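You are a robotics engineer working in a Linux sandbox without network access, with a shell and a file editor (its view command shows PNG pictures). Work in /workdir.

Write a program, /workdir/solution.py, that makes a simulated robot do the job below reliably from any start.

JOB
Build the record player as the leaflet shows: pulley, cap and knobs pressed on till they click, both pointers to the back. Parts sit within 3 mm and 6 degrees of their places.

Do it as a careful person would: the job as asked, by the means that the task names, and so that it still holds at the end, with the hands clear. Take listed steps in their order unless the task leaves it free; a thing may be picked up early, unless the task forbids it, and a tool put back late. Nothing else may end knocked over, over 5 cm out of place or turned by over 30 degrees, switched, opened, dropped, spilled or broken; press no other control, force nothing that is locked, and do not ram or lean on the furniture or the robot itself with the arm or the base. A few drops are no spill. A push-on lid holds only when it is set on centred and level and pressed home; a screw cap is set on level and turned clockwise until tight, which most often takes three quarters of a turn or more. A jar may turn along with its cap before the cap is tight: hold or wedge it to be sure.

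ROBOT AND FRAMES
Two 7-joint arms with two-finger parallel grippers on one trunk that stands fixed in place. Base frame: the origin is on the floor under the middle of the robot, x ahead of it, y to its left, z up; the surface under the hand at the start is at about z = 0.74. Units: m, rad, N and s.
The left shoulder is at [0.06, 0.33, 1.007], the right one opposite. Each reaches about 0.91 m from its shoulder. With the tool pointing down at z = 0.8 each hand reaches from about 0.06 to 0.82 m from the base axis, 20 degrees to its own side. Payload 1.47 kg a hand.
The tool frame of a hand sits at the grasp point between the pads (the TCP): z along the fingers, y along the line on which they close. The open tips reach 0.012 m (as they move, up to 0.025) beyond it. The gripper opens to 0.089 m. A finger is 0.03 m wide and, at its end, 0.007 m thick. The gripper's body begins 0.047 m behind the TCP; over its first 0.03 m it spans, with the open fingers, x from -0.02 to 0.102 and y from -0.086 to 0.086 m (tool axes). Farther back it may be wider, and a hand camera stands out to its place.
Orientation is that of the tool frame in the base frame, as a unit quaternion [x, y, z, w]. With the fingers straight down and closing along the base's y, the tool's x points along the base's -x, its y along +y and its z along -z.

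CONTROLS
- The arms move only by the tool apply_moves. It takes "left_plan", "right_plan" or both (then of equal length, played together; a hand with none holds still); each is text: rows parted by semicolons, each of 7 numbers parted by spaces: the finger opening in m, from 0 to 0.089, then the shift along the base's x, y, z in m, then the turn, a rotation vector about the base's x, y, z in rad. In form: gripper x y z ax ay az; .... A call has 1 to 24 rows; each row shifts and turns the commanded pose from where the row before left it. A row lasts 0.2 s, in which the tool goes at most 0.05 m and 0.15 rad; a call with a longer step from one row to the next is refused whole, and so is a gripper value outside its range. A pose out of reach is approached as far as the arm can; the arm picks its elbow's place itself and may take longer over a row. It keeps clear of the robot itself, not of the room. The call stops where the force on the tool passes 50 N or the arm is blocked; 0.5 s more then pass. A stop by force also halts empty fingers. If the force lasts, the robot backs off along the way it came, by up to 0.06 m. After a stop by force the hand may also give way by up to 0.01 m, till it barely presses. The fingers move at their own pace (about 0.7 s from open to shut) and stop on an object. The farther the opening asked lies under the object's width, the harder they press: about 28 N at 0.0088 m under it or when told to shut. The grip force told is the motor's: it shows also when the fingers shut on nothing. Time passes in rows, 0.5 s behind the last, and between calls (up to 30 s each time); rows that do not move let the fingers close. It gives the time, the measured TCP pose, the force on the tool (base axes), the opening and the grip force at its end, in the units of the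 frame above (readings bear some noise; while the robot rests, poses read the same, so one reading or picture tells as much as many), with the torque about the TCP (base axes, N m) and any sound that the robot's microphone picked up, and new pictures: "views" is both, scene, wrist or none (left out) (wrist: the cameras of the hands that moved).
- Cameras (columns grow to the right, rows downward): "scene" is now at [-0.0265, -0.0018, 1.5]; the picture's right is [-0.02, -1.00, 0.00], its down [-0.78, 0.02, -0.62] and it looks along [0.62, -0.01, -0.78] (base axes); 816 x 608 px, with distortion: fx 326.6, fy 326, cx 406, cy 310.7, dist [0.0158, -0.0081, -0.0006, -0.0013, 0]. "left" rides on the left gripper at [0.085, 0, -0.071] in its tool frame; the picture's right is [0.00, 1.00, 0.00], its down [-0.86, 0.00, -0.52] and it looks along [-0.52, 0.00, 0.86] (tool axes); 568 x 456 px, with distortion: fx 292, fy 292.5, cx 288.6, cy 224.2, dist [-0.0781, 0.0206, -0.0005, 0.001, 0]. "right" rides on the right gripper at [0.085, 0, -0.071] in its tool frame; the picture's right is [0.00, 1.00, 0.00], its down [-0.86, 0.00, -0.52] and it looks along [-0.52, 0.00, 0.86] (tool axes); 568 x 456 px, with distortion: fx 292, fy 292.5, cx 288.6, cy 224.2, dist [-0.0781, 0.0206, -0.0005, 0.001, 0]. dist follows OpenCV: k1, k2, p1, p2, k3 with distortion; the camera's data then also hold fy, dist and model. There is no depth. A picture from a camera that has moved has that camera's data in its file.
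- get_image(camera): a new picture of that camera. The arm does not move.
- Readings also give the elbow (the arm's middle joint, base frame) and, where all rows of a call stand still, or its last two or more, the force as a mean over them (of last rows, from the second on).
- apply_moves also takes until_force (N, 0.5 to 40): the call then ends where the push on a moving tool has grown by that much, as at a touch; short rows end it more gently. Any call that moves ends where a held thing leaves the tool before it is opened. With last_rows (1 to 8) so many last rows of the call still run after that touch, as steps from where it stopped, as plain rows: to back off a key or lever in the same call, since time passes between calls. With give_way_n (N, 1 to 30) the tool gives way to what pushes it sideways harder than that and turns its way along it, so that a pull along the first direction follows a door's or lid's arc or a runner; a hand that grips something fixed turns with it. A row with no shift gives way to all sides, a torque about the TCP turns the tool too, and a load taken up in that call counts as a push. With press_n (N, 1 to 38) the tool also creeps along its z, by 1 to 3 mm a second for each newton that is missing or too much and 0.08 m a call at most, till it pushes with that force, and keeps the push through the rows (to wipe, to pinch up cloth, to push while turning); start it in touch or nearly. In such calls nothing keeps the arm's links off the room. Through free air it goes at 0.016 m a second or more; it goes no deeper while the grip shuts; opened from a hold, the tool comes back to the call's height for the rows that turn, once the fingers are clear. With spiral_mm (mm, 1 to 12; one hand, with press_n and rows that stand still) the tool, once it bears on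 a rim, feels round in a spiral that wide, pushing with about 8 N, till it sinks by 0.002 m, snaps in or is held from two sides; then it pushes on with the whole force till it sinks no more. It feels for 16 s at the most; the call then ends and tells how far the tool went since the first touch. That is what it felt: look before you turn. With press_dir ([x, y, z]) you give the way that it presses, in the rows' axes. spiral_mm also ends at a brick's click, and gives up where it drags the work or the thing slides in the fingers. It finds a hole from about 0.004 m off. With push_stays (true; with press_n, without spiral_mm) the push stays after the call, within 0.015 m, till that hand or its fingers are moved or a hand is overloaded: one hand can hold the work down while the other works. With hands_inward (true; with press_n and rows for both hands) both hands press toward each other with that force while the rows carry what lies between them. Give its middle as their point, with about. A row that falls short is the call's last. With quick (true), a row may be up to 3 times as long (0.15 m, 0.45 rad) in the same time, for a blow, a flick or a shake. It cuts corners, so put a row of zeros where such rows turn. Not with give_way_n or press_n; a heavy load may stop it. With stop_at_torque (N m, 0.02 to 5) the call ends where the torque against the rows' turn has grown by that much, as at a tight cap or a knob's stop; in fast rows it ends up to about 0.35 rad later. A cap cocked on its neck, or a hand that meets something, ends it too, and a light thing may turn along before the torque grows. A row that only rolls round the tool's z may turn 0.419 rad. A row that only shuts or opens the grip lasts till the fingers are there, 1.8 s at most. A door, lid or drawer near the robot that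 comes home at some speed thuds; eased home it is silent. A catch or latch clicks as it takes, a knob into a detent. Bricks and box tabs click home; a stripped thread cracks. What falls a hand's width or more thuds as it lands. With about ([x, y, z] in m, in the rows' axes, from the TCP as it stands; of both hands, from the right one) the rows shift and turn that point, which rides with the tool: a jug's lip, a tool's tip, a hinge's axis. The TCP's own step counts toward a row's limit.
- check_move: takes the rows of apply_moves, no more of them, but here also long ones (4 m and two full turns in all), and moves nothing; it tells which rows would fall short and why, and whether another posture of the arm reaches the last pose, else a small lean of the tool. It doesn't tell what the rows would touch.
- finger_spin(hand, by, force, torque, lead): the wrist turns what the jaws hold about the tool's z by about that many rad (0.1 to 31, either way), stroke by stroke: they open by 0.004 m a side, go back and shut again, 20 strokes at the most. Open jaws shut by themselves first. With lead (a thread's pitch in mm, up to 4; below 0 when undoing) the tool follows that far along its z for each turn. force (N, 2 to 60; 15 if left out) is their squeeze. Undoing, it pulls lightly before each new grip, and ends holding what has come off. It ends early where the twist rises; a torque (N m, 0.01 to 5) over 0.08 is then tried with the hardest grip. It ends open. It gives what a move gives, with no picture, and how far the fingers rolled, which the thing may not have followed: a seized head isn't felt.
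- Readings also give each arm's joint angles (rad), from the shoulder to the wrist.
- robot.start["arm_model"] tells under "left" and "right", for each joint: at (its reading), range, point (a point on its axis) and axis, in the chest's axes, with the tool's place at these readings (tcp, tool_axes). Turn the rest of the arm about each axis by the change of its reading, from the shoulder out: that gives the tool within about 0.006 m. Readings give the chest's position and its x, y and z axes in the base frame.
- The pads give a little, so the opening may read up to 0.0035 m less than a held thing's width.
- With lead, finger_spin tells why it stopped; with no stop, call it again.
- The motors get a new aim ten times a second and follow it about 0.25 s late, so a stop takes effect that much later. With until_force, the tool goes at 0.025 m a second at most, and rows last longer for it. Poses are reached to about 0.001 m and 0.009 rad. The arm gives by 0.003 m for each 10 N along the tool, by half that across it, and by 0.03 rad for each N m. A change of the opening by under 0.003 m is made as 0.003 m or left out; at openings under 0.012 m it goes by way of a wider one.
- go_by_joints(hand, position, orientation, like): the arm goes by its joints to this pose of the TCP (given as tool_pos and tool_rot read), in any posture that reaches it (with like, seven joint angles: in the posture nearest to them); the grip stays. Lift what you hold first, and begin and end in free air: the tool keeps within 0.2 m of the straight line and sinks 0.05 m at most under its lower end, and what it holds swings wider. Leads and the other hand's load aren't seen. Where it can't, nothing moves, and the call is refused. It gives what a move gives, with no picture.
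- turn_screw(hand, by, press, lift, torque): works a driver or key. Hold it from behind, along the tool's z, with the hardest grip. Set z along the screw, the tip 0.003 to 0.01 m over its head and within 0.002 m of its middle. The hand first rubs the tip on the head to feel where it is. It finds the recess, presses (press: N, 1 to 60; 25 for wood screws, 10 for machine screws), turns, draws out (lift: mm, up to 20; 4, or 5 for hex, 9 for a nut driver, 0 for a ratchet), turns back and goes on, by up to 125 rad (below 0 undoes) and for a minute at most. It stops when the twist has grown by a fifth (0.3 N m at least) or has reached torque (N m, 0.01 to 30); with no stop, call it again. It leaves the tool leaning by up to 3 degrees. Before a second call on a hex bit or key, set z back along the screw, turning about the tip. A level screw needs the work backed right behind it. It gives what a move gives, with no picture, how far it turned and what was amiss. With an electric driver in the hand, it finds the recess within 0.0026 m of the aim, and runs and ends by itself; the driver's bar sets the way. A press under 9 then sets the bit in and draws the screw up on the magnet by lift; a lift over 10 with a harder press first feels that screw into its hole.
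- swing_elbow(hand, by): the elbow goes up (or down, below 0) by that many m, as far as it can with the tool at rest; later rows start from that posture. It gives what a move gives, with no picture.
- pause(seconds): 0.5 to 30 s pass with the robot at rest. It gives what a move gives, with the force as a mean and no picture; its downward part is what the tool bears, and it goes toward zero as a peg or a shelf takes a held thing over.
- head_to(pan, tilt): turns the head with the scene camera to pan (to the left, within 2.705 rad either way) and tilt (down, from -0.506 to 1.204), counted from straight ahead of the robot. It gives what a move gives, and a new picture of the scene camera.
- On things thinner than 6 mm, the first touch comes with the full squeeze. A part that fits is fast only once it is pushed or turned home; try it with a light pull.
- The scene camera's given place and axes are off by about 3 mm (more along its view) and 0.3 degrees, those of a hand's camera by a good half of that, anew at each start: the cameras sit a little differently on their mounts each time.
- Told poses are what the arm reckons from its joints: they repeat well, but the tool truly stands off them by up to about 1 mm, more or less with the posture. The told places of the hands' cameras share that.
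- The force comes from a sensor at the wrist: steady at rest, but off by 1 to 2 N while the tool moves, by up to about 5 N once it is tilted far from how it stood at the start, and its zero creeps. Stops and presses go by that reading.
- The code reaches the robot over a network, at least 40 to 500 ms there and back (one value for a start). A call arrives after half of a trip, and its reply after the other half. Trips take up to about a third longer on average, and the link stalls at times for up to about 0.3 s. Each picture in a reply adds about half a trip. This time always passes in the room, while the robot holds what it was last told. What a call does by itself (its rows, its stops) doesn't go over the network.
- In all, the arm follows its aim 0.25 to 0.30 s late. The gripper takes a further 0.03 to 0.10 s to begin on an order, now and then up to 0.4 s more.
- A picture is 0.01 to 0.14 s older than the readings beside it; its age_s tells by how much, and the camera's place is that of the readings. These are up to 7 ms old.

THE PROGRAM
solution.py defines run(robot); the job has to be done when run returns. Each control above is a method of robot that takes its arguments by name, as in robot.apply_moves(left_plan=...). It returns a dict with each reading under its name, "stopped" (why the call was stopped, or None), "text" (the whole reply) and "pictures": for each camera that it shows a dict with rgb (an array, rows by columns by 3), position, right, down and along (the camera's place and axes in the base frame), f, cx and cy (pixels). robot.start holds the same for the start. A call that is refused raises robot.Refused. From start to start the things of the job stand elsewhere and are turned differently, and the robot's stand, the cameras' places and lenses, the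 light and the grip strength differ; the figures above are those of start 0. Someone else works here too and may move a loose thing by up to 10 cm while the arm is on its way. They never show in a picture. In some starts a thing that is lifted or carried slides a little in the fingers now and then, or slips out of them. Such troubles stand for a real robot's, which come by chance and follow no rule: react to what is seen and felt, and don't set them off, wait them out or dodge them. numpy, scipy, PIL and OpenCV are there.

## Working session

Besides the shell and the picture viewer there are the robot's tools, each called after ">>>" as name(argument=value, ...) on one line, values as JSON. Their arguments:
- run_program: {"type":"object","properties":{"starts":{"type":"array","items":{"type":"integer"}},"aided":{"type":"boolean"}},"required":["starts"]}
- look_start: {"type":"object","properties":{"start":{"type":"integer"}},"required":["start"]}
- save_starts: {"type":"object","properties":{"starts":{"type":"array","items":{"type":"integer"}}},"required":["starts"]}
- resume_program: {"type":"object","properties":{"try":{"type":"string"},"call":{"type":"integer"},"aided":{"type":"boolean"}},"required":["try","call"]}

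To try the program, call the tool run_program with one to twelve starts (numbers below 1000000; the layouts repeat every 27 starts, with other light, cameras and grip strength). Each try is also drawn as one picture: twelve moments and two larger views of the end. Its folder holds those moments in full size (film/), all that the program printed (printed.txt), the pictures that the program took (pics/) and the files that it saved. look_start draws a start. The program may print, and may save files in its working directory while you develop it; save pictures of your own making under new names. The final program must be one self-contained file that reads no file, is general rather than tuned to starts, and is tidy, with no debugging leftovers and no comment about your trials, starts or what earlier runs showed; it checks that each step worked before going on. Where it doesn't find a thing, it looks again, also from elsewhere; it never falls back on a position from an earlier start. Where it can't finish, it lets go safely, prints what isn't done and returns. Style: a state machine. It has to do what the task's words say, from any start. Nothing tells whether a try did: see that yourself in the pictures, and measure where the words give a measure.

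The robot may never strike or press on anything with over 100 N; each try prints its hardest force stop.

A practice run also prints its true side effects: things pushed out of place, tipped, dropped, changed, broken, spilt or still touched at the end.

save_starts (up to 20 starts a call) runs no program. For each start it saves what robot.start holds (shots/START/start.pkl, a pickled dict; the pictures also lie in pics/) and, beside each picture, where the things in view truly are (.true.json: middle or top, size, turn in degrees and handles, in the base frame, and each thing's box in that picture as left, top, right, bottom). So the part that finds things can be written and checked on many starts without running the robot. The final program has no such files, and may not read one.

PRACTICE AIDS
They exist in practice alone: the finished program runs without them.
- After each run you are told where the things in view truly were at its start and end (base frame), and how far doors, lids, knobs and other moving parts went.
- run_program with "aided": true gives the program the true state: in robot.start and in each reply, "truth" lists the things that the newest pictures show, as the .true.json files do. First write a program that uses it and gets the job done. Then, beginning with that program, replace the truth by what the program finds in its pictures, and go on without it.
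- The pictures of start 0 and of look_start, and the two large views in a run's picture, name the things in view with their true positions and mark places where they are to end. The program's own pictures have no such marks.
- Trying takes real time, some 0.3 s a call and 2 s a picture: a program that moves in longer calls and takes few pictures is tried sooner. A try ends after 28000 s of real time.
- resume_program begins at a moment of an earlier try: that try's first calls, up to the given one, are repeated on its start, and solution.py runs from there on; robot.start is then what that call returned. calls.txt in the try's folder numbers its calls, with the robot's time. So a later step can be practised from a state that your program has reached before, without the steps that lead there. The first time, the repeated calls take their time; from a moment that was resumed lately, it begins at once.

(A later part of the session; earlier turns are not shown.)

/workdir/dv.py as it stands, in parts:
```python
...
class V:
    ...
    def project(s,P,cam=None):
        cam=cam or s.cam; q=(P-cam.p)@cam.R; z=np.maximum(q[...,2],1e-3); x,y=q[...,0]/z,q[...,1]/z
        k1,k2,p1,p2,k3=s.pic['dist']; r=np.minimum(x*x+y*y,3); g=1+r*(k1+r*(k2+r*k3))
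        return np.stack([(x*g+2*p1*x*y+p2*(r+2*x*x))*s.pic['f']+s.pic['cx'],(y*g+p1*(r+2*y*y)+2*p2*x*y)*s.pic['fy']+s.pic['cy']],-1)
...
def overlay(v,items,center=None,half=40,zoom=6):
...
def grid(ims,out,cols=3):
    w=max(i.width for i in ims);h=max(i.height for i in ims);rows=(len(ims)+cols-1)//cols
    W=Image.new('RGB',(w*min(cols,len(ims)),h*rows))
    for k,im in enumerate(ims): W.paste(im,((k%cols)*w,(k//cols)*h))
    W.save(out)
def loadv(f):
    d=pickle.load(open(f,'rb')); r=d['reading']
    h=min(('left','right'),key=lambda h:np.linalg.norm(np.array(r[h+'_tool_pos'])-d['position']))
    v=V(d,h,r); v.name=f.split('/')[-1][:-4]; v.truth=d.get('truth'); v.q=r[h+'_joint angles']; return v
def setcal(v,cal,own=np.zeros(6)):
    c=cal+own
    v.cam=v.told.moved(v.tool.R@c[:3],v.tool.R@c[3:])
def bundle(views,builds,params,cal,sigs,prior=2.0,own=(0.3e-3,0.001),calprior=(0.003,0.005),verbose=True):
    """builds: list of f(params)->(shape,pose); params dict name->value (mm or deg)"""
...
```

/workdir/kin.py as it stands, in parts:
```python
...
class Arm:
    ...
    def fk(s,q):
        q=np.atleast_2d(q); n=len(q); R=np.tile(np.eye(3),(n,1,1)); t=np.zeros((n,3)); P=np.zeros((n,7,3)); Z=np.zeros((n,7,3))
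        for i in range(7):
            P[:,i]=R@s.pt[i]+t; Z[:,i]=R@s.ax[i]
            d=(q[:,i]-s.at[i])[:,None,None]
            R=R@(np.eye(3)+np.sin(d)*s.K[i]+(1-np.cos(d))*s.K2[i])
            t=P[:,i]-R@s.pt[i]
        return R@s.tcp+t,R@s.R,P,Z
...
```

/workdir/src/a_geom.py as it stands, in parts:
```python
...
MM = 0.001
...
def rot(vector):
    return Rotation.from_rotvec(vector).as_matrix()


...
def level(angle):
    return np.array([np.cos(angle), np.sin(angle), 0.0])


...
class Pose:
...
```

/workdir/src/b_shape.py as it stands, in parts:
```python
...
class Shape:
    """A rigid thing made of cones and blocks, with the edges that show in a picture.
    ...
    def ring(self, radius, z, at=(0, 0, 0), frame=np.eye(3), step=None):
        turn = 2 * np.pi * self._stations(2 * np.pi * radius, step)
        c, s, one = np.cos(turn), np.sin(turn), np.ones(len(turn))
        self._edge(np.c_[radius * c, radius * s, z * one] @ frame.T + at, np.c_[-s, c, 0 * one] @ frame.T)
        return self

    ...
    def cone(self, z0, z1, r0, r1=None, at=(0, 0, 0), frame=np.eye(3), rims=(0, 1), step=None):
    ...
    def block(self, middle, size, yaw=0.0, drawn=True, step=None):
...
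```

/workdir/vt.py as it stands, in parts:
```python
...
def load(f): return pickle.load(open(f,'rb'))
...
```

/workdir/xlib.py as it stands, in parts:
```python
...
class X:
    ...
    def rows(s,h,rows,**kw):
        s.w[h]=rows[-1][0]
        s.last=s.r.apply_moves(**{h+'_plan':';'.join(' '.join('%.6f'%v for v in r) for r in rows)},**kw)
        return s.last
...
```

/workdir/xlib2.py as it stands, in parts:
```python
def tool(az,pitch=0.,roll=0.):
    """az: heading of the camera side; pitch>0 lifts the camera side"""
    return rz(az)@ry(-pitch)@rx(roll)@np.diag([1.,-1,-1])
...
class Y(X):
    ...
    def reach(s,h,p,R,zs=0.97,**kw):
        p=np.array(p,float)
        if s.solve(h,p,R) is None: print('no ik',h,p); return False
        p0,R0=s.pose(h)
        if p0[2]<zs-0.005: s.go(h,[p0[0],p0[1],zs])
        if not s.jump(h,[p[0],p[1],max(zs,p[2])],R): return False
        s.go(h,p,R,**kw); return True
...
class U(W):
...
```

View /workdir/v/a.png

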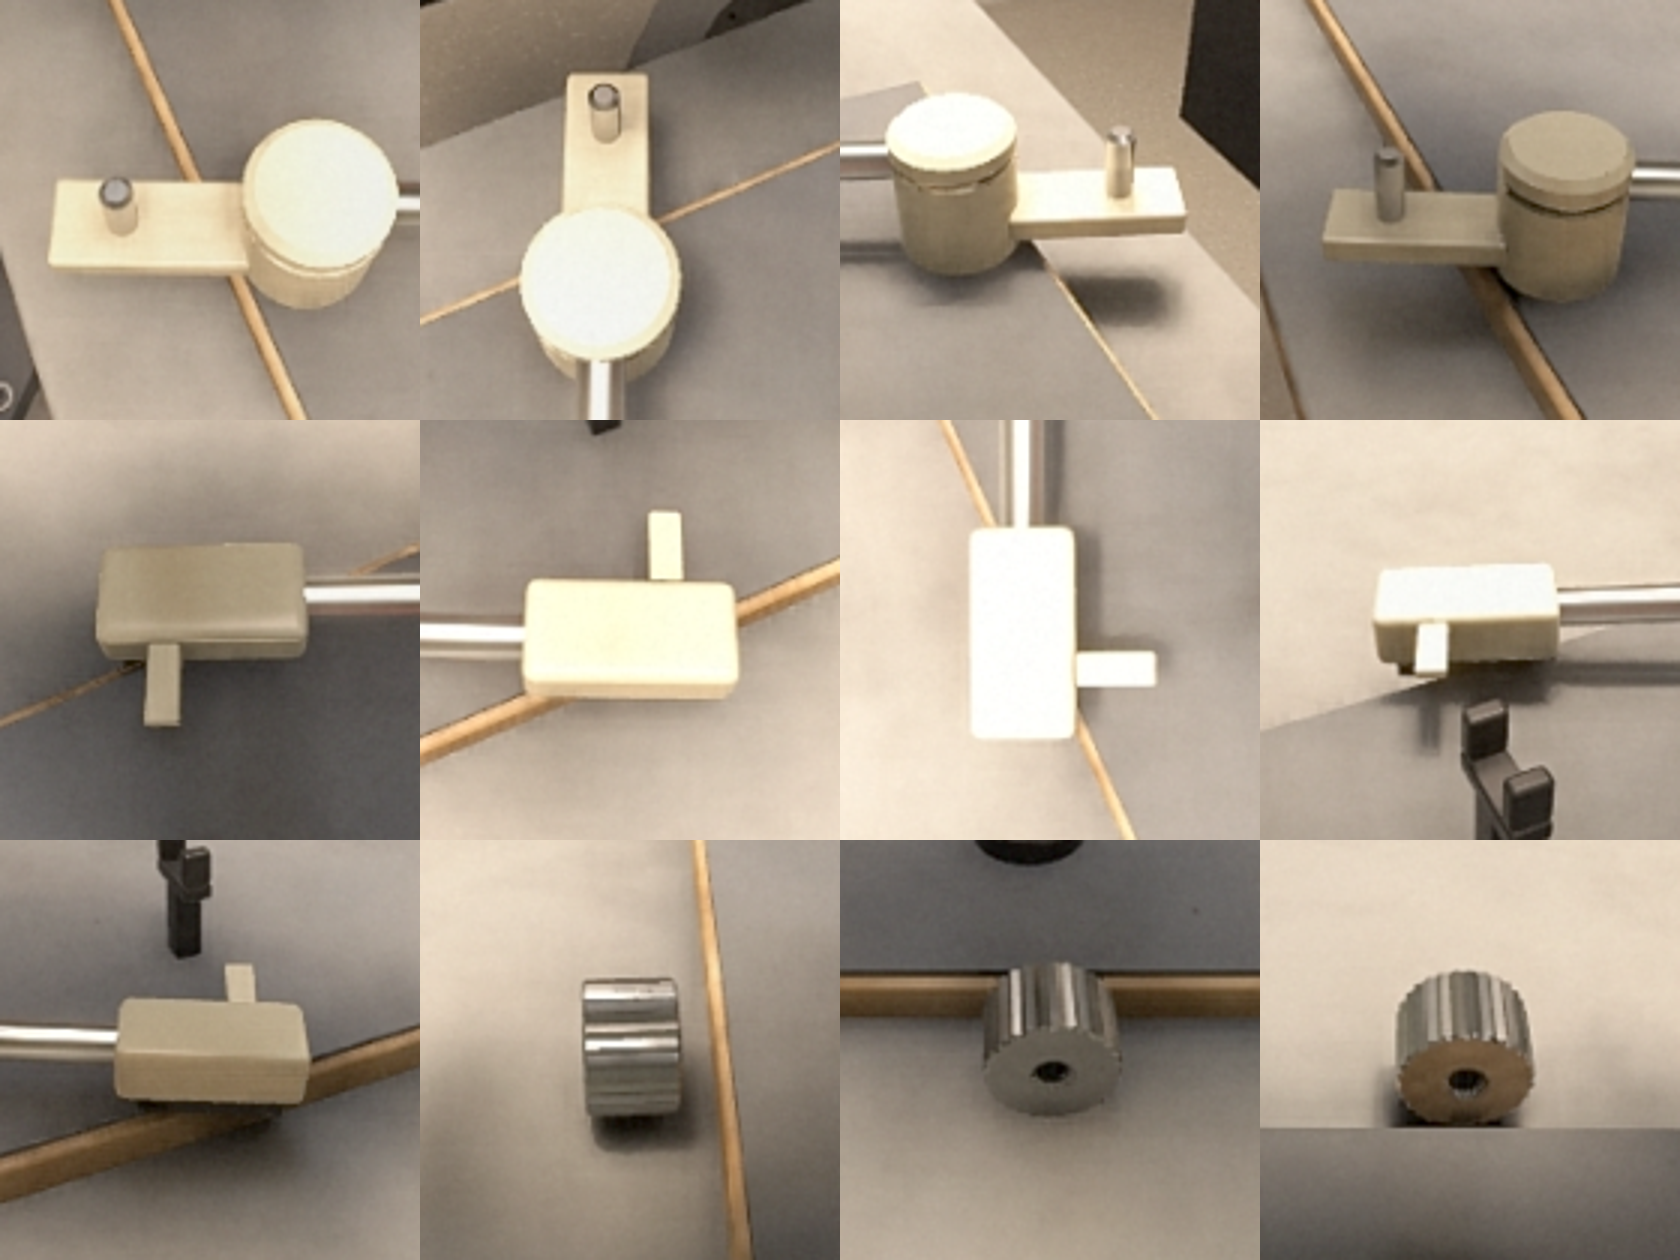

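```bash
cd /workdir && cat > t1.py <<'EOF'
from dv import *
Q,cal=pickle.load(open('pl23.pkl','rb'))
ims=[]
for n in '013_start23/cw_-90 013_start23/cw_90 005_start23/cw0 005_start23/cw1'.split():
    v=loadv('runs/'+n+'.pkl'); setcal(v,cal[v.hand])
    ims.append(overlay(v,[],[0.547,-0.429,0.75],35,8))
v=loadv('runs/005_start23/idler.pkl'); setcal(v,cal[v.hand]); ims.append(overlay(v,[],[0.601,-0.227,0.76],35,8))
v=loadv('runs/013_start23/platter_side.pkl'); setcal(v,cal[v.hand]); ims.append(overlay(v,[],[0.482,0.01,0.84],140,2))
grid(ims,'v/a.png',3)
EOF
python3 t1.py; cat fitparts.py
```

```text
from dv import *
import glob
R='runs/005_start23/'
Q,cal=pickle.load(open('pl23.pkl','rb'))
def VS(names):
    vs=[loadv(R+n+'.pkl') for n in names.split()]
    return vs
def pose(p): return Pose(rot(Z*np.radians(p['yaw']))@rot(Y*np.radians(p['tilt']))@rot(X*np.radians(p.get('roll',0))),np.array([p['x'],p['y'],p['z']])*MM)
ims=[]
def run(name,vs,P,mk,posekeys=('x','y','z','yaw','tilt'),half=45,show=2):
    def b(p):
        p={**P,**p}; return mk(p),pose(p)
    c={k:v.copy() for k,v in cal.items()}
    import dv
    def fit(keys,sigs,prior):
        for v in vs: setcal(v,cal[v.hand]); v.told0=v.told; v.told=v.cam
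        q,sd,ow=bundle(vs,[b],{k:P[k] for k in keys},{h:np.zeros(6) for h in cal},sigs,prior=prior,calprior=(1e-6,1e-6),own=(4e-4,5e-4),verbose=False)
        for v in vs: v.told=v.told0
        P.update(q)
    fit(posekeys,[5,4,3,3,2,2,1.5,1.5],6)
    fit([k for k in P if k in posekeys or k not in('x','y','z','yaw','tilt','roll')],[2,2,1.5,1.5,1,1,1,.8,.8,.8],1.5)
    print(name,{k:round(float(v),2) for k,v in P.items()})
    sh,po=b({})
    for v in vs[:show]: ims.append(overlay(v,[(sh,po)],po.p,half,int(500/2/half)))
run('pulley',VS('pul0 pul1 pul2 idler pillar0'),dict(x=551,y=-273,z=757.3,yaw=152,tilt=90,r=6.5,h1=3,r2=4.9,h2=6,r3=3.8,h3=9,b=2.3),
    lambda p:Shape(1).cone(-9,p['h1'],p['r']).cone(p['h1'],p['h2'],p['r2']).cone(p['h2'],p['h3'],p['r3']).ring(p['b'],-9),half=31)
run('cw',VS('cw0 cw1 pul2'),dict(x=547,y=-429,z=750.5,yaw=93,tilt=90,r=10.8,h=7.5,b=3),lambda p:Shape(1).cone(-p['h'],p['h'],p['r']).ring(p['b'],p['h']).ring(p['b'],-p['h']),half=41)
mk=lambda p:Shape(1).cone(-9,p['s'],p['R']).cone(p['s'],p['h'],p['r']).ring(p['b'],-9)
run('knob',VS('knobl0 knobl1 speed90'),dict(x=263,y=128,z=751,yaw=181,tilt=90,R=13.5,s=-7,r=10.7,h=9,b=3.3),mk,half=50)
run('knob',VS('knob knobl1 platter'),dict(x=309,y=280,z=760,yaw=0,tilt=0,R=13.5,s=-7,r=10.7,h=9,b=3.3),mk,('x','y','z'),half=50,show=1)
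run('cap',VS('cap knobl0 speed90 motortop speedtop'),dict(x=308,y=45,z=755.7,yaw=0,tilt=0,r=6.8,h=4.75),lambda p:Shape(1).cone(-p['h'],p['h'],p['r']),('x','y','z'),half=31)
run('idler',VS('idler pul0 pul1 pul2 pillar0'),dict(x=601,y=-227,z=755.5,yaw=0,tilt=0,r=21,h=4.5,d=15.5,b=3.3,hd=4.5),lambda p:Shape(1.5).cone(-p['h'],p['h'],p['r']).ring(p['d'],p['hd']).ring(p['b'],p['hd']),('x','y','z'),half=62,show=3)
grid(ims,'v/a.png',4)
```

View /workdir/v/a.png

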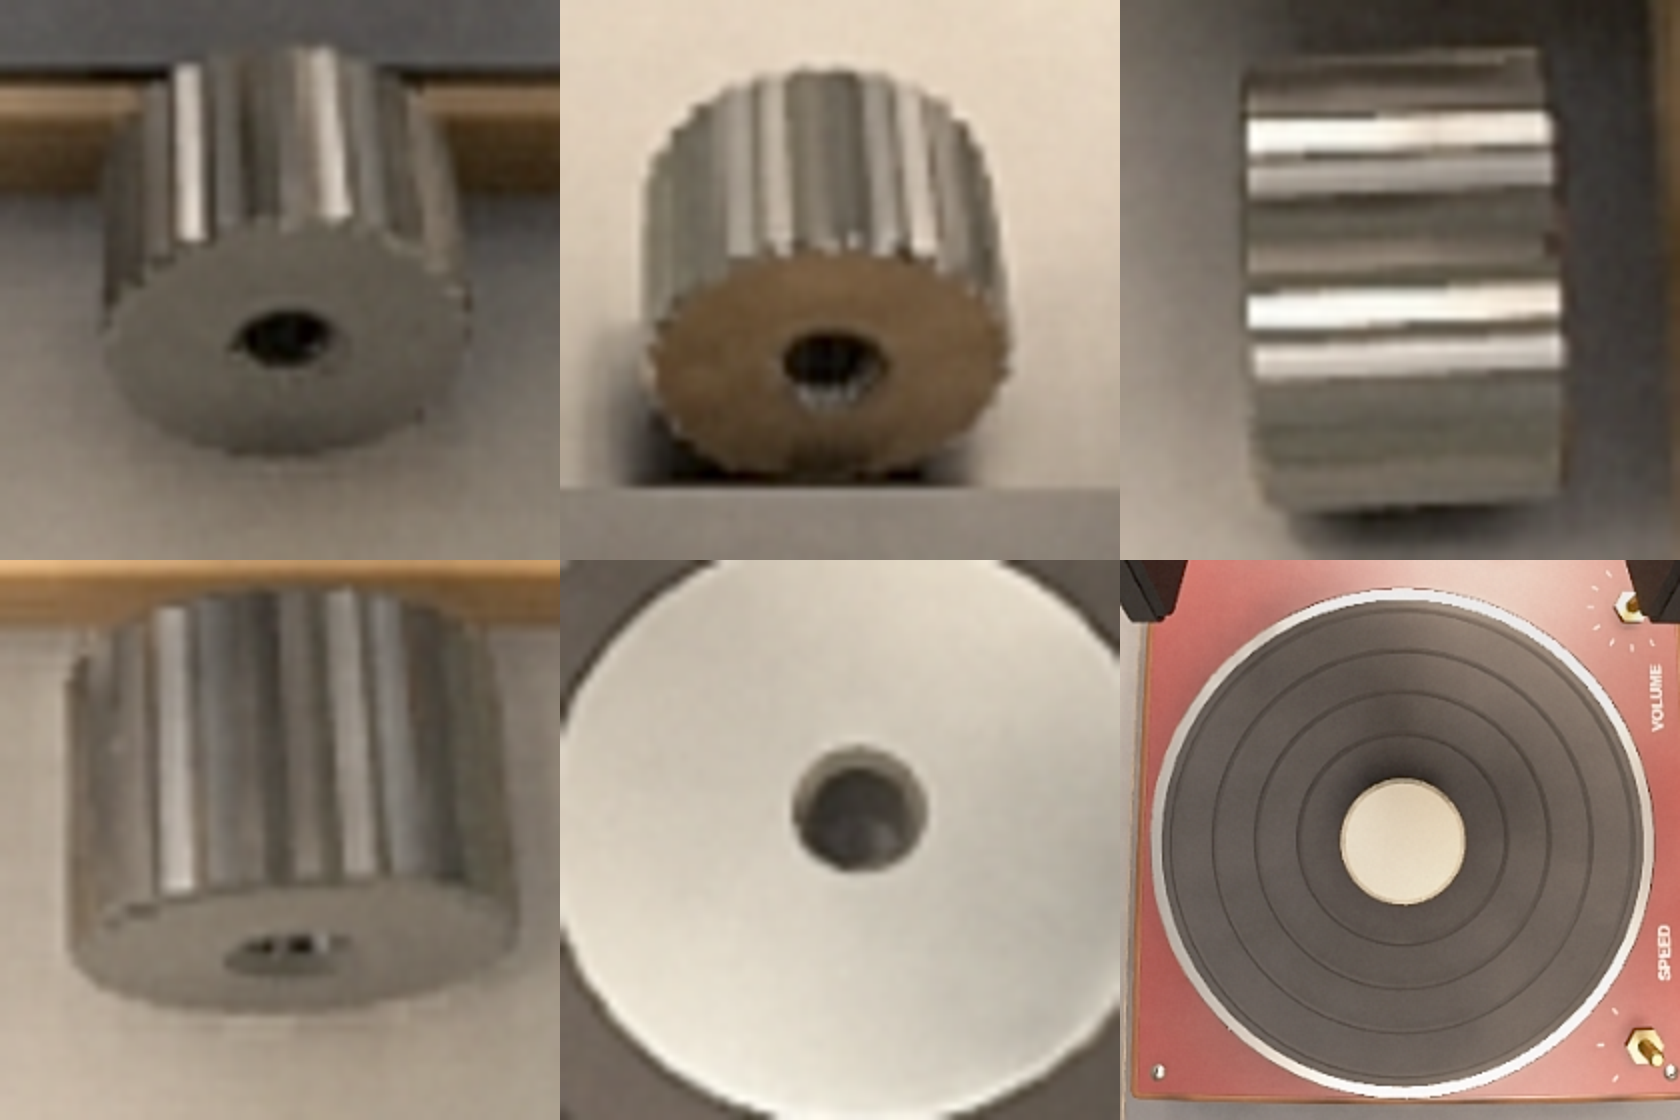

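```bash
cd /workdir && cat > fitarm2.py <<'EOF'
from dv import *
Q,cal=pickle.load(open('pl23.pkl','rb'))
def pose(p): return Pose(rot(Z*np.radians(p['yaw']))@rot(Y*np.radians(p['tilt']))@rot(X*np.radians(p.get('roll',0))),np.array([p['x'],p['y'],p['z']])*MM)
def run(name,vs,P,mk,posekeys,fixed=(),sig0=[8,6,5,4,3,3,2,2]):
    def b(p):
        p={**P,**p}; return mk(p),pose(p)
    def fit(keys,sigs,prior):
        for v in vs: setcal(v,cal[v.hand]); v.told0=v.told; v.told=v.cam
        q,sd,ow=bundle(vs,[b],{k:P[k] for k in keys},{h:np.zeros(6) for h in cal},sigs,prior=prior,calprior=(1e-6,1e-6),own=(3e-4,5e-4),verbose=False)
        for v in vs: v.told=v.told0
        P.update(q)
    fit(posekeys,sig0,6)
    keys=[k for k in P if k not in fixed]
    fit(keys,[4,4,3,3,2,2],2); fit(keys,[2,2,1.5,1.5,1,1,1,.8,.8,.8],1.5)
    print(name,{k:round(float(v),2) for k,v in P.items()})
    return b({})
AX=rot(Y*np.pi/2)
def mk(p):
    globals().update(p); s=Shape(1.5)
    s.cone(0,hh-1,hr).cone(hh-1,hh,hr,hr-1,rims=(1,))
    s.cone(hx+hl/2,-hr,tr,at=(0,0,tz),frame=AX,rims=(),step=4)
    s.block((hx,0,hz),(hl,hw,hd)).block((lx,ly,lz),(lw,ll,1.5))
    s.block((tl/2,0,az),(tl,tw,td)).cone(az+td/2,ph,pr,at=(px,0,0))
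    return s
if __name__=='__main__':
    vs=[loadv('runs/013_start23/'+n+'.pkl') for n in 'hub_-114_0 hub_-24_0 hub_66_-25 hub_-114_-25 head_66_0 head_-114_0 head_-24_25 head_66_-25 head_-114_-25'.split()]+[loadv('runs/005_start23/arm%s.pkl'%n) for n in(0,90,-90)]
    c=np.array([347,-377,751.])-level(np.radians(-24))*59
    P=dict(x=c[0],y=c[1],z=751.2,yaw=156,tilt=-2,roll=0,hr=11,hh=25,tr=3,tz=18,hx=-143,hl=32,hw=15,hz=18,hd=10,lx=-148,ly=13.5,lz=22,lw=5,ll=13,tl=41,tw=13,td=3.5,az=12,ph=25,pr=2.5,px=31)
    if len(sys.argv)>1: P['ly']*=-1
    sh,po=run('arm',vs,P,mk,('x','y','yaw','tilt'))
    grid([overlay(v,[(sh,po)],po([0.012,0,0.012]) if 'hub' in v.name else po([-0.143,0,0.018]),70,3) for v in vs[:9]],'v/a.png',5)
EOF
python3 fitarm2.py
```

```text
arm {'x': 291.68, 'y': -356.44, 'z': 752.41, 'yaw': 156.53, 'tilt': -2.46, 'roll': -0.01, 'hr': 10.95, 'hh': 24.14, 'tr': 2.15, 'tz': 16.62, 'hx': -143.42, 'hl': 31.36, 'hw': 15.52, 'hz': 16.37, 'hd': 9.09, 'lx': -147.89, 'ly': 12.84, 'lz': 20.4, 'lw': 4.96, 'll': 10.11, 'tl': 39.84, 'tw': 13.78, 'td': 0.0, 'az': 8.05, 'ph': 20.66, 'pr': 2.49, 'px': 28.96}
```

View /workdir/v/a.png

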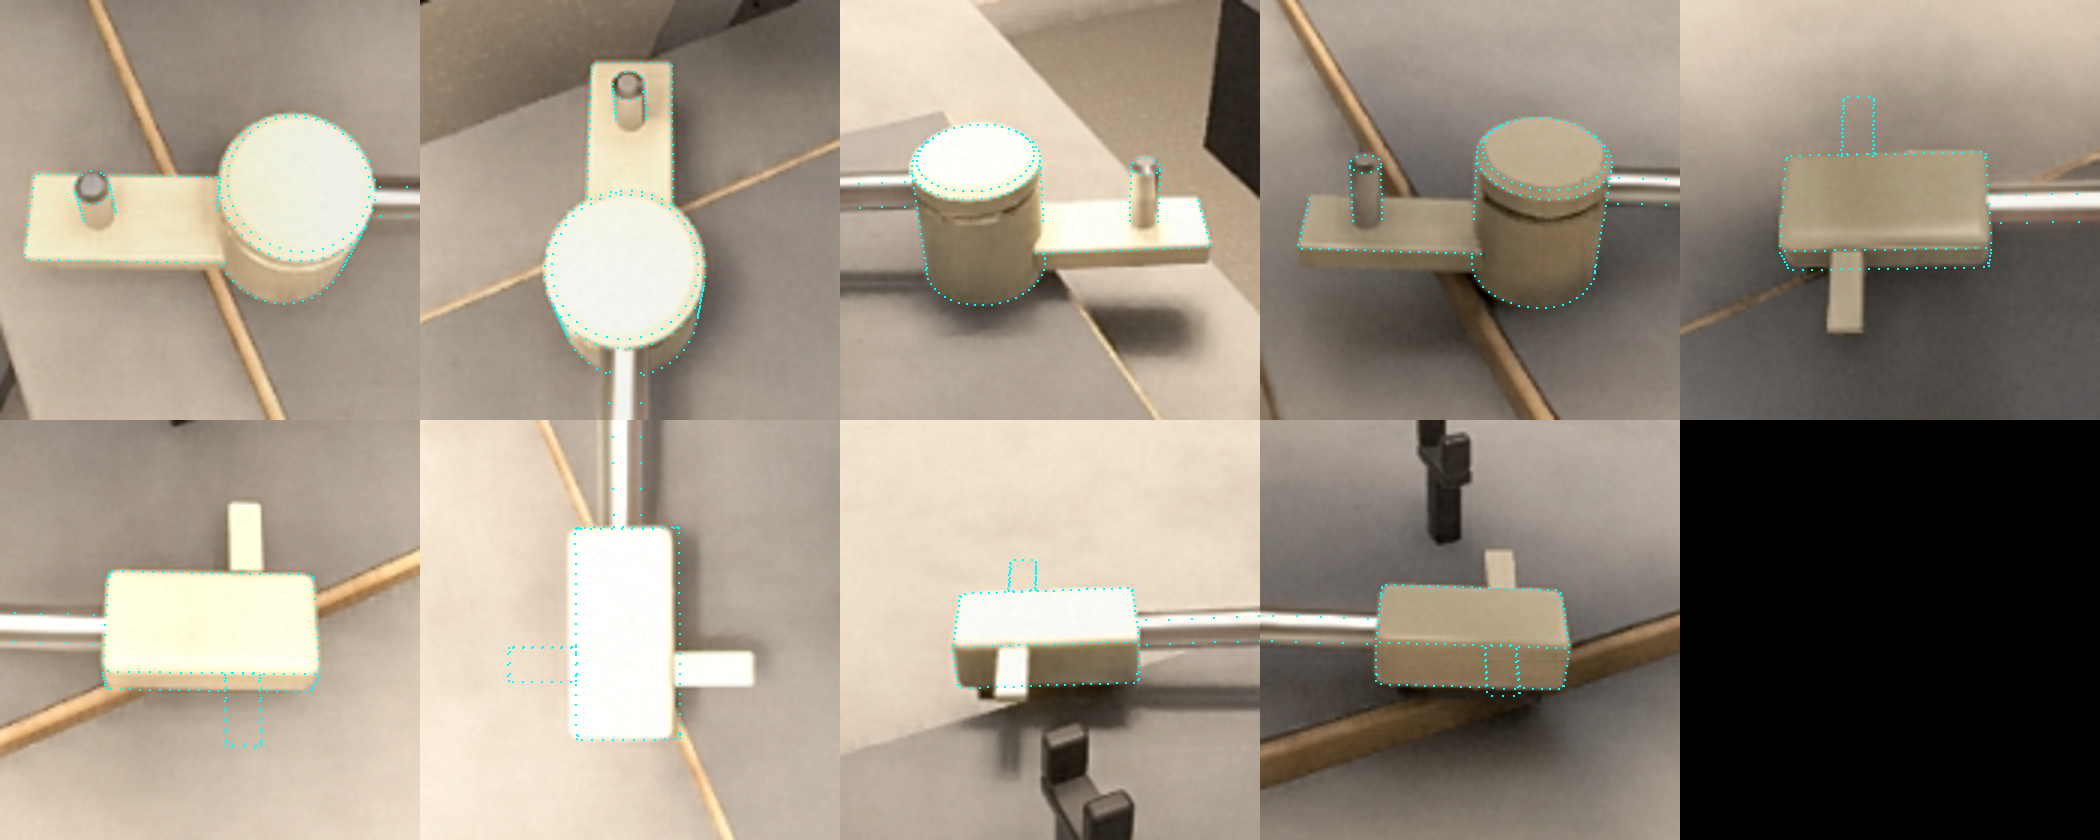

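```bash
cd /workdir && cat > fit3.py <<'EOF'
from fitarm2 import *
import fitarm2
vs=[loadv('runs/013_start23/'+n+'.pkl') for n in 'hub_-114_0 hub_-24_0 hub_66_-25 hub_-114_-25 head_66_0 head_-114_0 head_-24_25 head_66_-25 head_-114_-25'.split()]+[loadv('runs/005_start23/arm%s.pkl'%n) for n in(0,90,-90)]
P={'x': 291.68, 'y': -356.44, 'z': 751.5, 'yaw': 156.53, 'tilt': -2.46, 'roll': -0.01, 'hr': 10.95, 'hh': 25, 'tr': 3.4, 'tz': 17.5, 'hx': -143.42, 'hl': 31.36, 'hw': 15.52, 'hz': 17.3, 'hd': 9.09, 'lx': -147.89, 'ly': -13.84, 'lz': 21, 'lw': 4.96, 'll': 12, 'tl': 39.84, 'tw': 13.78, 'td': 4.0, 'az': 7, 'ph': 21.6, 'pr': 2.49, 'px': 28.96}
sh,po=run('arm',vs,P,mk,('x','y','yaw','tilt'),fixed=('z',),sig0=[2,2])
ims=[overlay(v,[(sh,po)],po([0.012,0,0.012]) if 'hub' in v.name else po([-0.143,0,0.018]),70,3) for v in [vs[i] for i in(1,2,3,5,7)]]
def mp(p):
    globals().update(p); s=Shape(3)
    s.cone(0,rh-1,85).cone(rh-1,rh,85,84,rims=()).cone(rh,mh,mr,rims=(1,)).cone(mh,37,kr,step=1.5).cone(37,38,kr,kr-1,rims=(1,),step=1.5)
    for r in(r1,r2,r3): s.ring(r,mh,step=6)
    return s
vs=[loadv('runs/013_start23/'+n+'.pkl') for n in 'platter_side platter_side2 platter_done'.split()]
P=dict(x=482,y=10,z=819,yaw=0,tilt=0,rh=21,mh=23,mr=81,kr=18,r1=33,r2=47,r3=62)
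sh,po=run('platter',vs,P,mp,('x','y'),fixed=('z','yaw','tilt'),sig0=[3,3,2])
ims.append(overlay(vs[1],[(sh,po)],po.p,210,1))
vs=[loadv('runs/'+n+'.pkl') for n in '005_start23/platter 011_start23/platter_held'.split()][:1]+[loadv('runs/005_start23/top.pkl'),loadv('runs/011_start23/cap_done.pkl'),loadv('runs/005_start23/motor0.pkl'),loadv('runs/005_start23/knob.pkl')]
P.update(x=491,y=308,z=751)
sh,po=run('platter',vs,P,mp,('x','y'),fixed=('z','yaw','tilt'),sig0=[3,3,2])
ims+=[overlay(v,[(sh,po)],po.p,210,1) for v in vs[1:4]]
v=loadv('runs/013_start23/fix.pkl'); setcal(v,cal['right']); ims.append(overlay(v,[],[0.5,-0.35,0.75],210,1))
grid(ims,'v/a.png',5)
EOF
python3 fit3.py
```

```text
arm {'x': 291.46, 'y': -356.36, 'z': 751.5, 'yaw': 156.47, 'tilt': -2.66, 'roll': 0.05, 'hr': 10.94, 'hh': 24.72, 'tr': 2.28, 'tz': 16.43, 'hx': -143.74, 'hl': 31.45, 'hw': 15.64, 'hz': 17.18, 'hd': 9.02, 'lx': -149.21, 'ly': -13.57, 'lz': 21.12, 'lw': 5.03, 'll': 12.71, 'tl': 39.81, 'tw': 13.83, 'td': 4.03, 'az': 6.66, 'ph': 21.13, 'pr': 2.45, 'px': 29.03}
platter {'x': 480.48, 'y': 9.79, 'z': 819.0, 'yaw': 0.0, 'tilt': 0.0, 'rh': 21.67, 'mh': 22.84, 'mr': 80.51, 'kr': 19.27, 'r1': 33.45, 'r2': 47.61, 'r3': 63.7}
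platter {'x': 489.83, 'y': 307.76, 'z': 751.0, 'yaw': 0.0, 'tilt': 0.0, 'rh': 22.62, 'mh': 23.1, 'mr': 80.77, 'kr': 18.99, 'r1': 33.5, 'r2': 49.71, 'r3': 63.84}
```

View /workdir/v/a.png

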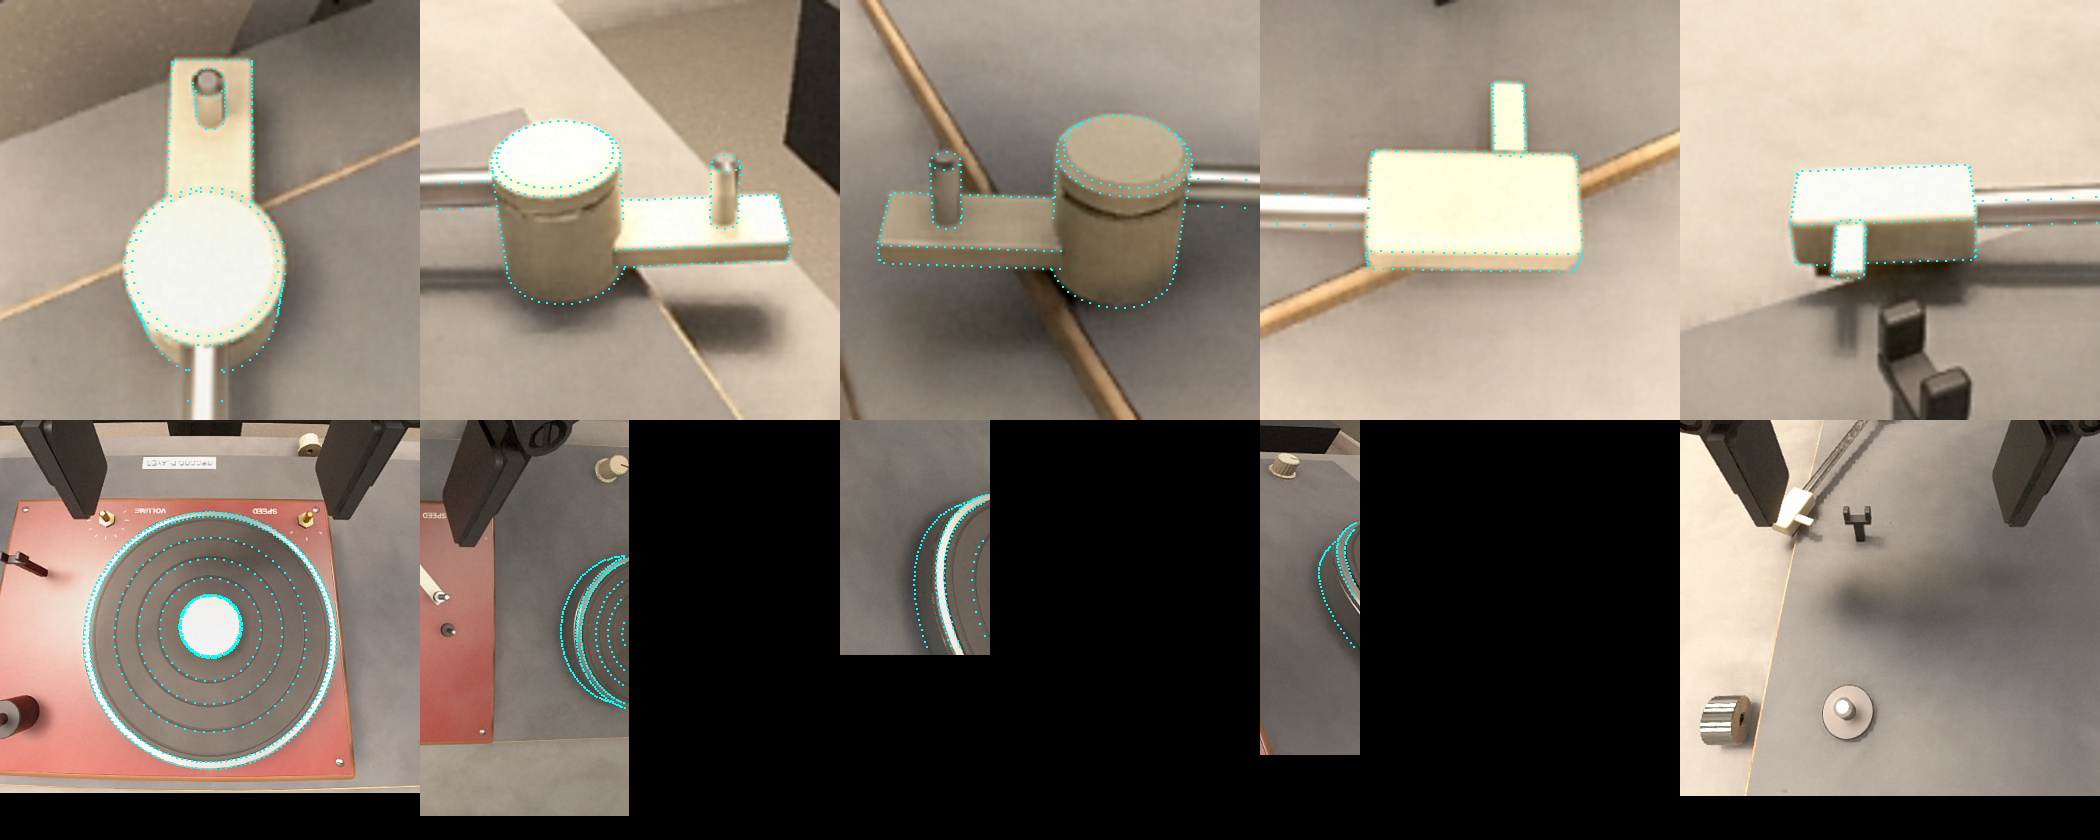

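```bash
cd /workdir && python3 - <<'EOF'
import pickle,numpy as np
np.set_printoptions(precision=4,suppress=True,linewidth=170)
s=pickle.load(open('shots/23/start.pkl','rb'))
print([k for k in s]); print(s['pictures']['scene'].keys(), s['pictures']['left'].keys())
exec(open('kin.py').read())
for h in('left','right'):
    a=Arm(s,h); print(h,np.c_[a.lo,a.hi].T)
    p,R,P,Z=a.fk(np.zeros(7)); print(p,R[0]); print(np.c_[P[0],Z[0]])
    p,R,P,Z=a.fk(a.at); print('in tool frame',(P[0]-p)@R[0])
EOF
cat > e9.py <<'EOF'
def run(robot):
    x=U(robot); h='right'; rad=np.radians
    x.reach(h,[0.45,-0.3,0.97],tool(rad(0)))
    for plan in('0.089 0.1 0 0 0 0 0; 0.089 0 0.1 0 0 0 1.0','0.089 0.1 0 0 0 0 0;0.089 0.5 0 0 0 0 0; 0.089 -0.5 0 0 0 0 0','0.089 0 0 0 0 0 2;0.089 0 0 0 0 0 2','0.089 -0.3 0.2 0 0 0 0','0.089 0 0 0 0 0 -2;0.089 0 0 0 0 0 -2'):
        r=robot.check_move(right_plan=plan); print(plan,'=>',{k:v for k,v in r.items() if not k.startswith(('left_','right_','chest','head','pictures','truth'))},flush=True)
    for d in(1,-1):
        x.reach(h,[0.45,-0.3,0.97],tool(rad(0)))
        x.rows(h,[[0.089,0,0,0,0,0,d*0.15]]*24); print(x.last['time_s'],x.last['stopped'],x.last['right_joint angles'],x.last['right_tool_rot'],x.last['right_tool_pos'], [k for k in x.last])
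EOF
cat kin.py xlib.py xlib2.py e9.py > solution.py
```

```text
['stopped', 'text', 'time_s', 'left_tool_pos', 'left_tool_rot', 'left_contact_force', 'left_torque', 'left_width', 'left_finger_force', 'left_joint angles', 'left_elbow', 'right_tool_pos', 'right_tool_rot', 'right_contact_force', 'right_torque', 'right_width', 'right_finger_force', 'right_joint angles', 'right_elbow', 'chest position', 'chest axes', 'head pan, tilt', 'pictures', 'arm_model']
dict_keys(['position', 'right', 'down', 'along', 'f', 'cx', 'cy', 'fy', 'dist', 'model', 'age_s', 'rgb']) dict_keys(['position', 'right', 'down', 'along', 'f', 'cx', 'cy', 'fy', 'dist', 'model', 'age_s', 'rgb'])
left [[-3.0543 -2.0246 -3.0543 -0.0524 -3.0543 -1.6581 -3.0543]
 [ 3.0543  2.0595  3.0543  3.1591  3.0543  3.1067  3.0543]]
[[-0.0412  0.3299  1.8894]] [[-1.     -0.0001 -0.0001]
 [ 0.0001 -1.     -0.0001]
 [-0.0001 -0.0001  1.    ]]
[[ 0.06    0.33    1.0072  0.      0.     -1.    ]
 [ 0.06    0.33    1.0072  0.0001  1.      0.    ]
 [ 0.0601  0.33    1.3002  0.      0.     -1.    ]
 [ 0.1125  0.3299  1.3002 -0.      1.      0.    ]
 [ 0.0349  0.3299  1.6426  0.0001  0.0001 -1.    ]
 [ 0.0349  0.3299  1.6426 -0.      1.      0.0001]
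 [-0.0411  0.33    1.7396  0.0001  0.0001 -1.    ]]
in tool frame [[ 0.4024  0.3114  0.0167]
 [ 0.4024  0.3114  0.0167]
 [ 0.3745  0.2979 -0.2746]
 [ 0.3337  0.2654 -0.2692]
 [ 0.0592  0.0475 -0.2468]
 [ 0.0592  0.0475 -0.2468]
 [-0.0001 -0.0001 -0.1498]]
right [[-3.0543 -2.0246 -3.0543 -0.0524 -3.0543 -1.6581 -3.0543]
 [ 3.0543  2.0595  3.0543  3.1591  3.0543  3.1067  3.0543]]
[[-0.0411 -0.3299  1.8893]] [[-1.     -0.0002 -0.0001]
 [ 0.0002 -1.      0.0001]
 [-0.0001  0.0001  1.    ]]
[[ 0.06   -0.33    1.0072  0.      0.      1.    ]
 [ 0.06   -0.33    1.0072  0.      1.      0.    ]
 [ 0.06   -0.33    1.3002 -0.      0.      1.    ]
 [ 0.1125 -0.33    1.3002  0.0001  1.     -0.    ]
 [ 0.035  -0.3299  1.6426 -0.0001  0.0001  1.    ]
 [ 0.035  -0.3299  1.6426  0.0001  1.     -0.0001]
 [-0.041  -0.3299  1.7395 -0.0001  0.0001  1.    ]]
in tool frame [[ 0.4071  0.0677  0.0782]
 [ 0.4071  0.0677  0.0782]
 [ 0.4522  0.1495 -0.1995]
 [ 0.4032  0.1352 -0.2117]
 [ 0.071   0.0271 -0.2467]
 [ 0.071   0.0271 -0.2467]
 [-0.      0.     -0.1498]]
```

>>> run_program(starts=[23], aided=true)

```text
start 23: the program ran to its end; ended at 23 s after 13 calls; force stops 0; side effects: none; picture: runs/014_start23/film.png
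truly, at the start (base frame, m): idler wheel middle [0.601, -0.227, 0.755], turned -16.0 degrees; platter middle [0.491, 0.308, 0.77], turned -77.0 degrees; pickup arm middle [0.347, -0.377, 0.761], turned 66.0 degrees; counterweight middle [0.547, -0.429, 0.75], turned 3.0 degrees; motor pulley middle [0.551, -0.273, 0.757], turned 152.0 degrees; idler cap middle [0.308, 0.045, 0.756], turned -6.0 degrees; pointer knob middle [0.309, 0.28, 0.76], turned -19.0 degrees; pointer knob middle [0.263, 0.128, 0.751], turned 91.0 degrees; record player plinth middle [0.477, -0.025, 0.804], turned -90.0 degrees; grey job board middle [0.447, -0.025, 0.759], turned -90.0 degrees; record player leaflet middle [0.807, -0.04, 0.873], turned -96.0 degrees
truly, at the end (base frame, m): idler wheel middle [0.601, -0.227, 0.755], turned -16.0 degrees; platter middle [0.491, 0.308, 0.77], turned -77.0 degrees; pickup arm middle [0.347, -0.377, 0.761], turned 66.0 degrees; counterweight middle [0.547, -0.429, 0.75], turned 3.0 degrees; motor pulley middle [0.551, -0.273, 0.757], turned 152.0 degrees; idler cap middle [0.308, 0.045, 0.756], turned -6.0 degrees; pointer knob middle [0.309, 0.28, 0.76], turned -19.0 degrees; pointer knob middle [0.263, 0.128, 0.751], turned 91.0 degrees; record player plinth middle [0.477, -0.025, 0.804], turned -90.0 degrees; grey job board middle [0.447, -0.025, 0.759], turned -90.0 degrees; record player leaflet middle [0.807, -0.04, 0.873], turned -96.0 degrees
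0.089 0.1 0 0 0 0 0; 0.089 0 0.1 0 0 0 1.0 => {'stopped': None, 'text': 'every row is in reach', 'every row is in reach': ''}
0.089 0.1 0 0 0 0 0;0.089 0.5 0 0 0 0 0; 0.089 -0.5 0 0 0 0 0 => {'stopped': None, 'text': 'right hand would fall short: row 2, 3 (row 2: the arm is stretched; short by 0.301 m and 0.0 rad; another posture of the arm reaches the last pose)', 'right hand would fall short': 'row 2, 3 (row 2: the arm is stretched; short by 0.301 m and 0.0 rad; another posture of the arm reaches the last pose)'}
0.089 0 0 0 0 0 2;0.089 0 0 0 0 0 2 => {'stopped': None, 'text': 'every row is in reach', 'every row is in reach': ''}
0.089 -0.3 0.2 0 0 0 0 => {'stopped': None, 'text': 'every row is in reach', 'every row is in reach': ''}
0.089 0 0 0 0 0 -2;0.089 0 0 0 0 0 -2 => {'stopped': None, 'text': 'every row is in reach', 'every row is in reach': ''}
12.7 None [1.312, -0.607, -1.051, 2.278, -0.553, 1.244, -3.061] [-0.229, 0.973, -0.002, 0.002] [0.4501, -0.2998, 0.97] ['stopped', 'text', 'time_s', 'left_tool_pos', 'left_tool_rot', 'left_contact_force', 'left_torque', 'left_width', 'left_finger_force', 'left_joint angles', 'left_elbow', 'right_tool_pos', 'right_tool_rot', 'right_contact_force', 'right_torque', 'right_width', 'right_finger_force', 'right_joint angles', 'right_elbow', "right joints allow a turn about the tool's z of", 'chest position', 'chest axes', 'head pan, tilt', 'truth', 'pictures']
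23.4 None [-1.332, -0.81, 1.126, 2.253, 0.726, 1.374, 3.061] [0.225, 0.974, -0.002, 0.001] [0.4501, -0.3004, 0.9696] ['stopped', 'text', 'time_s', 'left_tool_pos', 'left_tool_rot', 'left_contact_force', 'left_torque', 'left_width', 'left_finger_force', 'left_joint angles', 'left_elbow', 'right_tool_pos', 'right_tool_rot', 'right_contact_force', 'right_torque', 'right_width', 'right_finger_force', 'right_joint angles', 'right_elbow', "right joints allow a turn about the tool's z of", 'chest position', 'chest axes', 'head pan, tilt', 'truth', 'pictures']
```

```bash
cd /workdir && cat > t2.py <<'EOF'
from fitarm2 import *
import json,glob
for s in range(27):
    T={}
    for f in glob.glob('shots/%d/pics/*.true.json'%s):
        d=json.load(open(f)); d=d['things'] if isinstance(d,dict) else d
        for t in d: T[t['name']]=t
    if 'record player leaflet' in T:
        l=T['record player leaflet']; p=T.get('record player plinth'); print(s,np.round(np.array(l['centre'])-p['centre'],3)[:2],l['yaw']+90,l['size'],p['centre'][:2],p['yaw'])
def mf(p):
    globals().update(p); s=Shape(1.2)
    s.cone(0,dh,dr,at=(dx,dy,0)).cone(dh,pt-1,pr,at=(dx,dy,0)).cone(pt-1,pt,pr,pr-1,at=(dx,dy,0),rims=(1,))
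    s.block((fx,fy,fb/2),(6,6,fb)).block((fx,fy,fb+1.5),(6,15.6,3))
    for g in(-1,1): s.block((fx,fy+g*6.5,(fb+3+ft)/2),(6,2.6,ft-fb-3))
    return s
vs=[loadv('runs/'+n+'.pkl') for n in '013_start23/fix 013_start23/head_66_-25 013_start23/head_-114_-25 013_start23/cw_-90 005_start23/arm0 005_start23/arm90 005_start23/pul0 005_start23/pul1 005_start23/pul2 005_start23/cw0 005_start23/cw1 005_start23/rest90 005_start23/pillar90'.split()]
P=dict(x=477,y=-25,z=751,yaw=0,tilt=0,dx=66,dy=-350,dh=3,dr=12,pt=19,pr=4,fx=-39,fy=-350,fb=13,ft=24)
for v in vs: setcal(v,cal[v.hand])
def hit(v,uv,z):
    q=cv2.undistortPoints(np.array([[uv]],float),np.array([[v.pic['f'],0,v.pic['cx']],[0,v.pic['fy'],v.pic['cy']],[0,0,1]]),np.array(v.pic['dist']))[0,0]
    d=v.cam.R@np.r_[q,1]; return v.cam.p+d*(z-v.cam.p[2])/d[2]
c=np.round(vs[0].project(np.array([0.5,-0.35,0.75])))
a=hit(vs[0],c+210-np.array([1848-1680,712-420]),0.754); b=hit(vs[0],c+210-np.array([1860-1680,538-420]),0.751); print(a,b)
P.update(dx=a[0]*1e3-477,dy=a[1]*1e3+25,fx=b[0]*1e3-477,fy=b[1]*1e3+25)
sh,po=run('fix',vs,P,mf,('dx','dy','fx','fy'),fixed=('x','y','z','yaw','tilt'),sig0=[5,4,3,2])
grid([overlay(v,[(sh,po)],po(np.array([P[k+'x'],P[k+'y'],10])*MM),50,3) for k in 'df' for v in [vs[i] for i in(0,1,3,7,8,9)]],'v/a.png',6)
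EOF
python3 t2.py
```

```text
14 [ 0.368 -0.035] -16.0 [0.42, 0.193, 0.265] [0.427, 0.225] -90.0
23 [ 0.33  -0.015] -6.0 [0.42, 0.193, 0.265] [0.477, -0.025] -90.0
[ 0.5428 -0.3695  0.754 ] [ 0.437  -0.3706  0.751 ]
fix {'x': 477.0, 'y': -25.0, 'z': 751.0, 'yaw': 0.0, 'tilt': 0.0, 'dx': 66.16, 'dy': -343.6, 'dh': 0.24, 'dr': 12.03, 'pt': 22.14, 'pr': 3.91, 'fx': -38.99, 'fy': -344.31, 'fb': 16.64, 'ft': 27.05}
```

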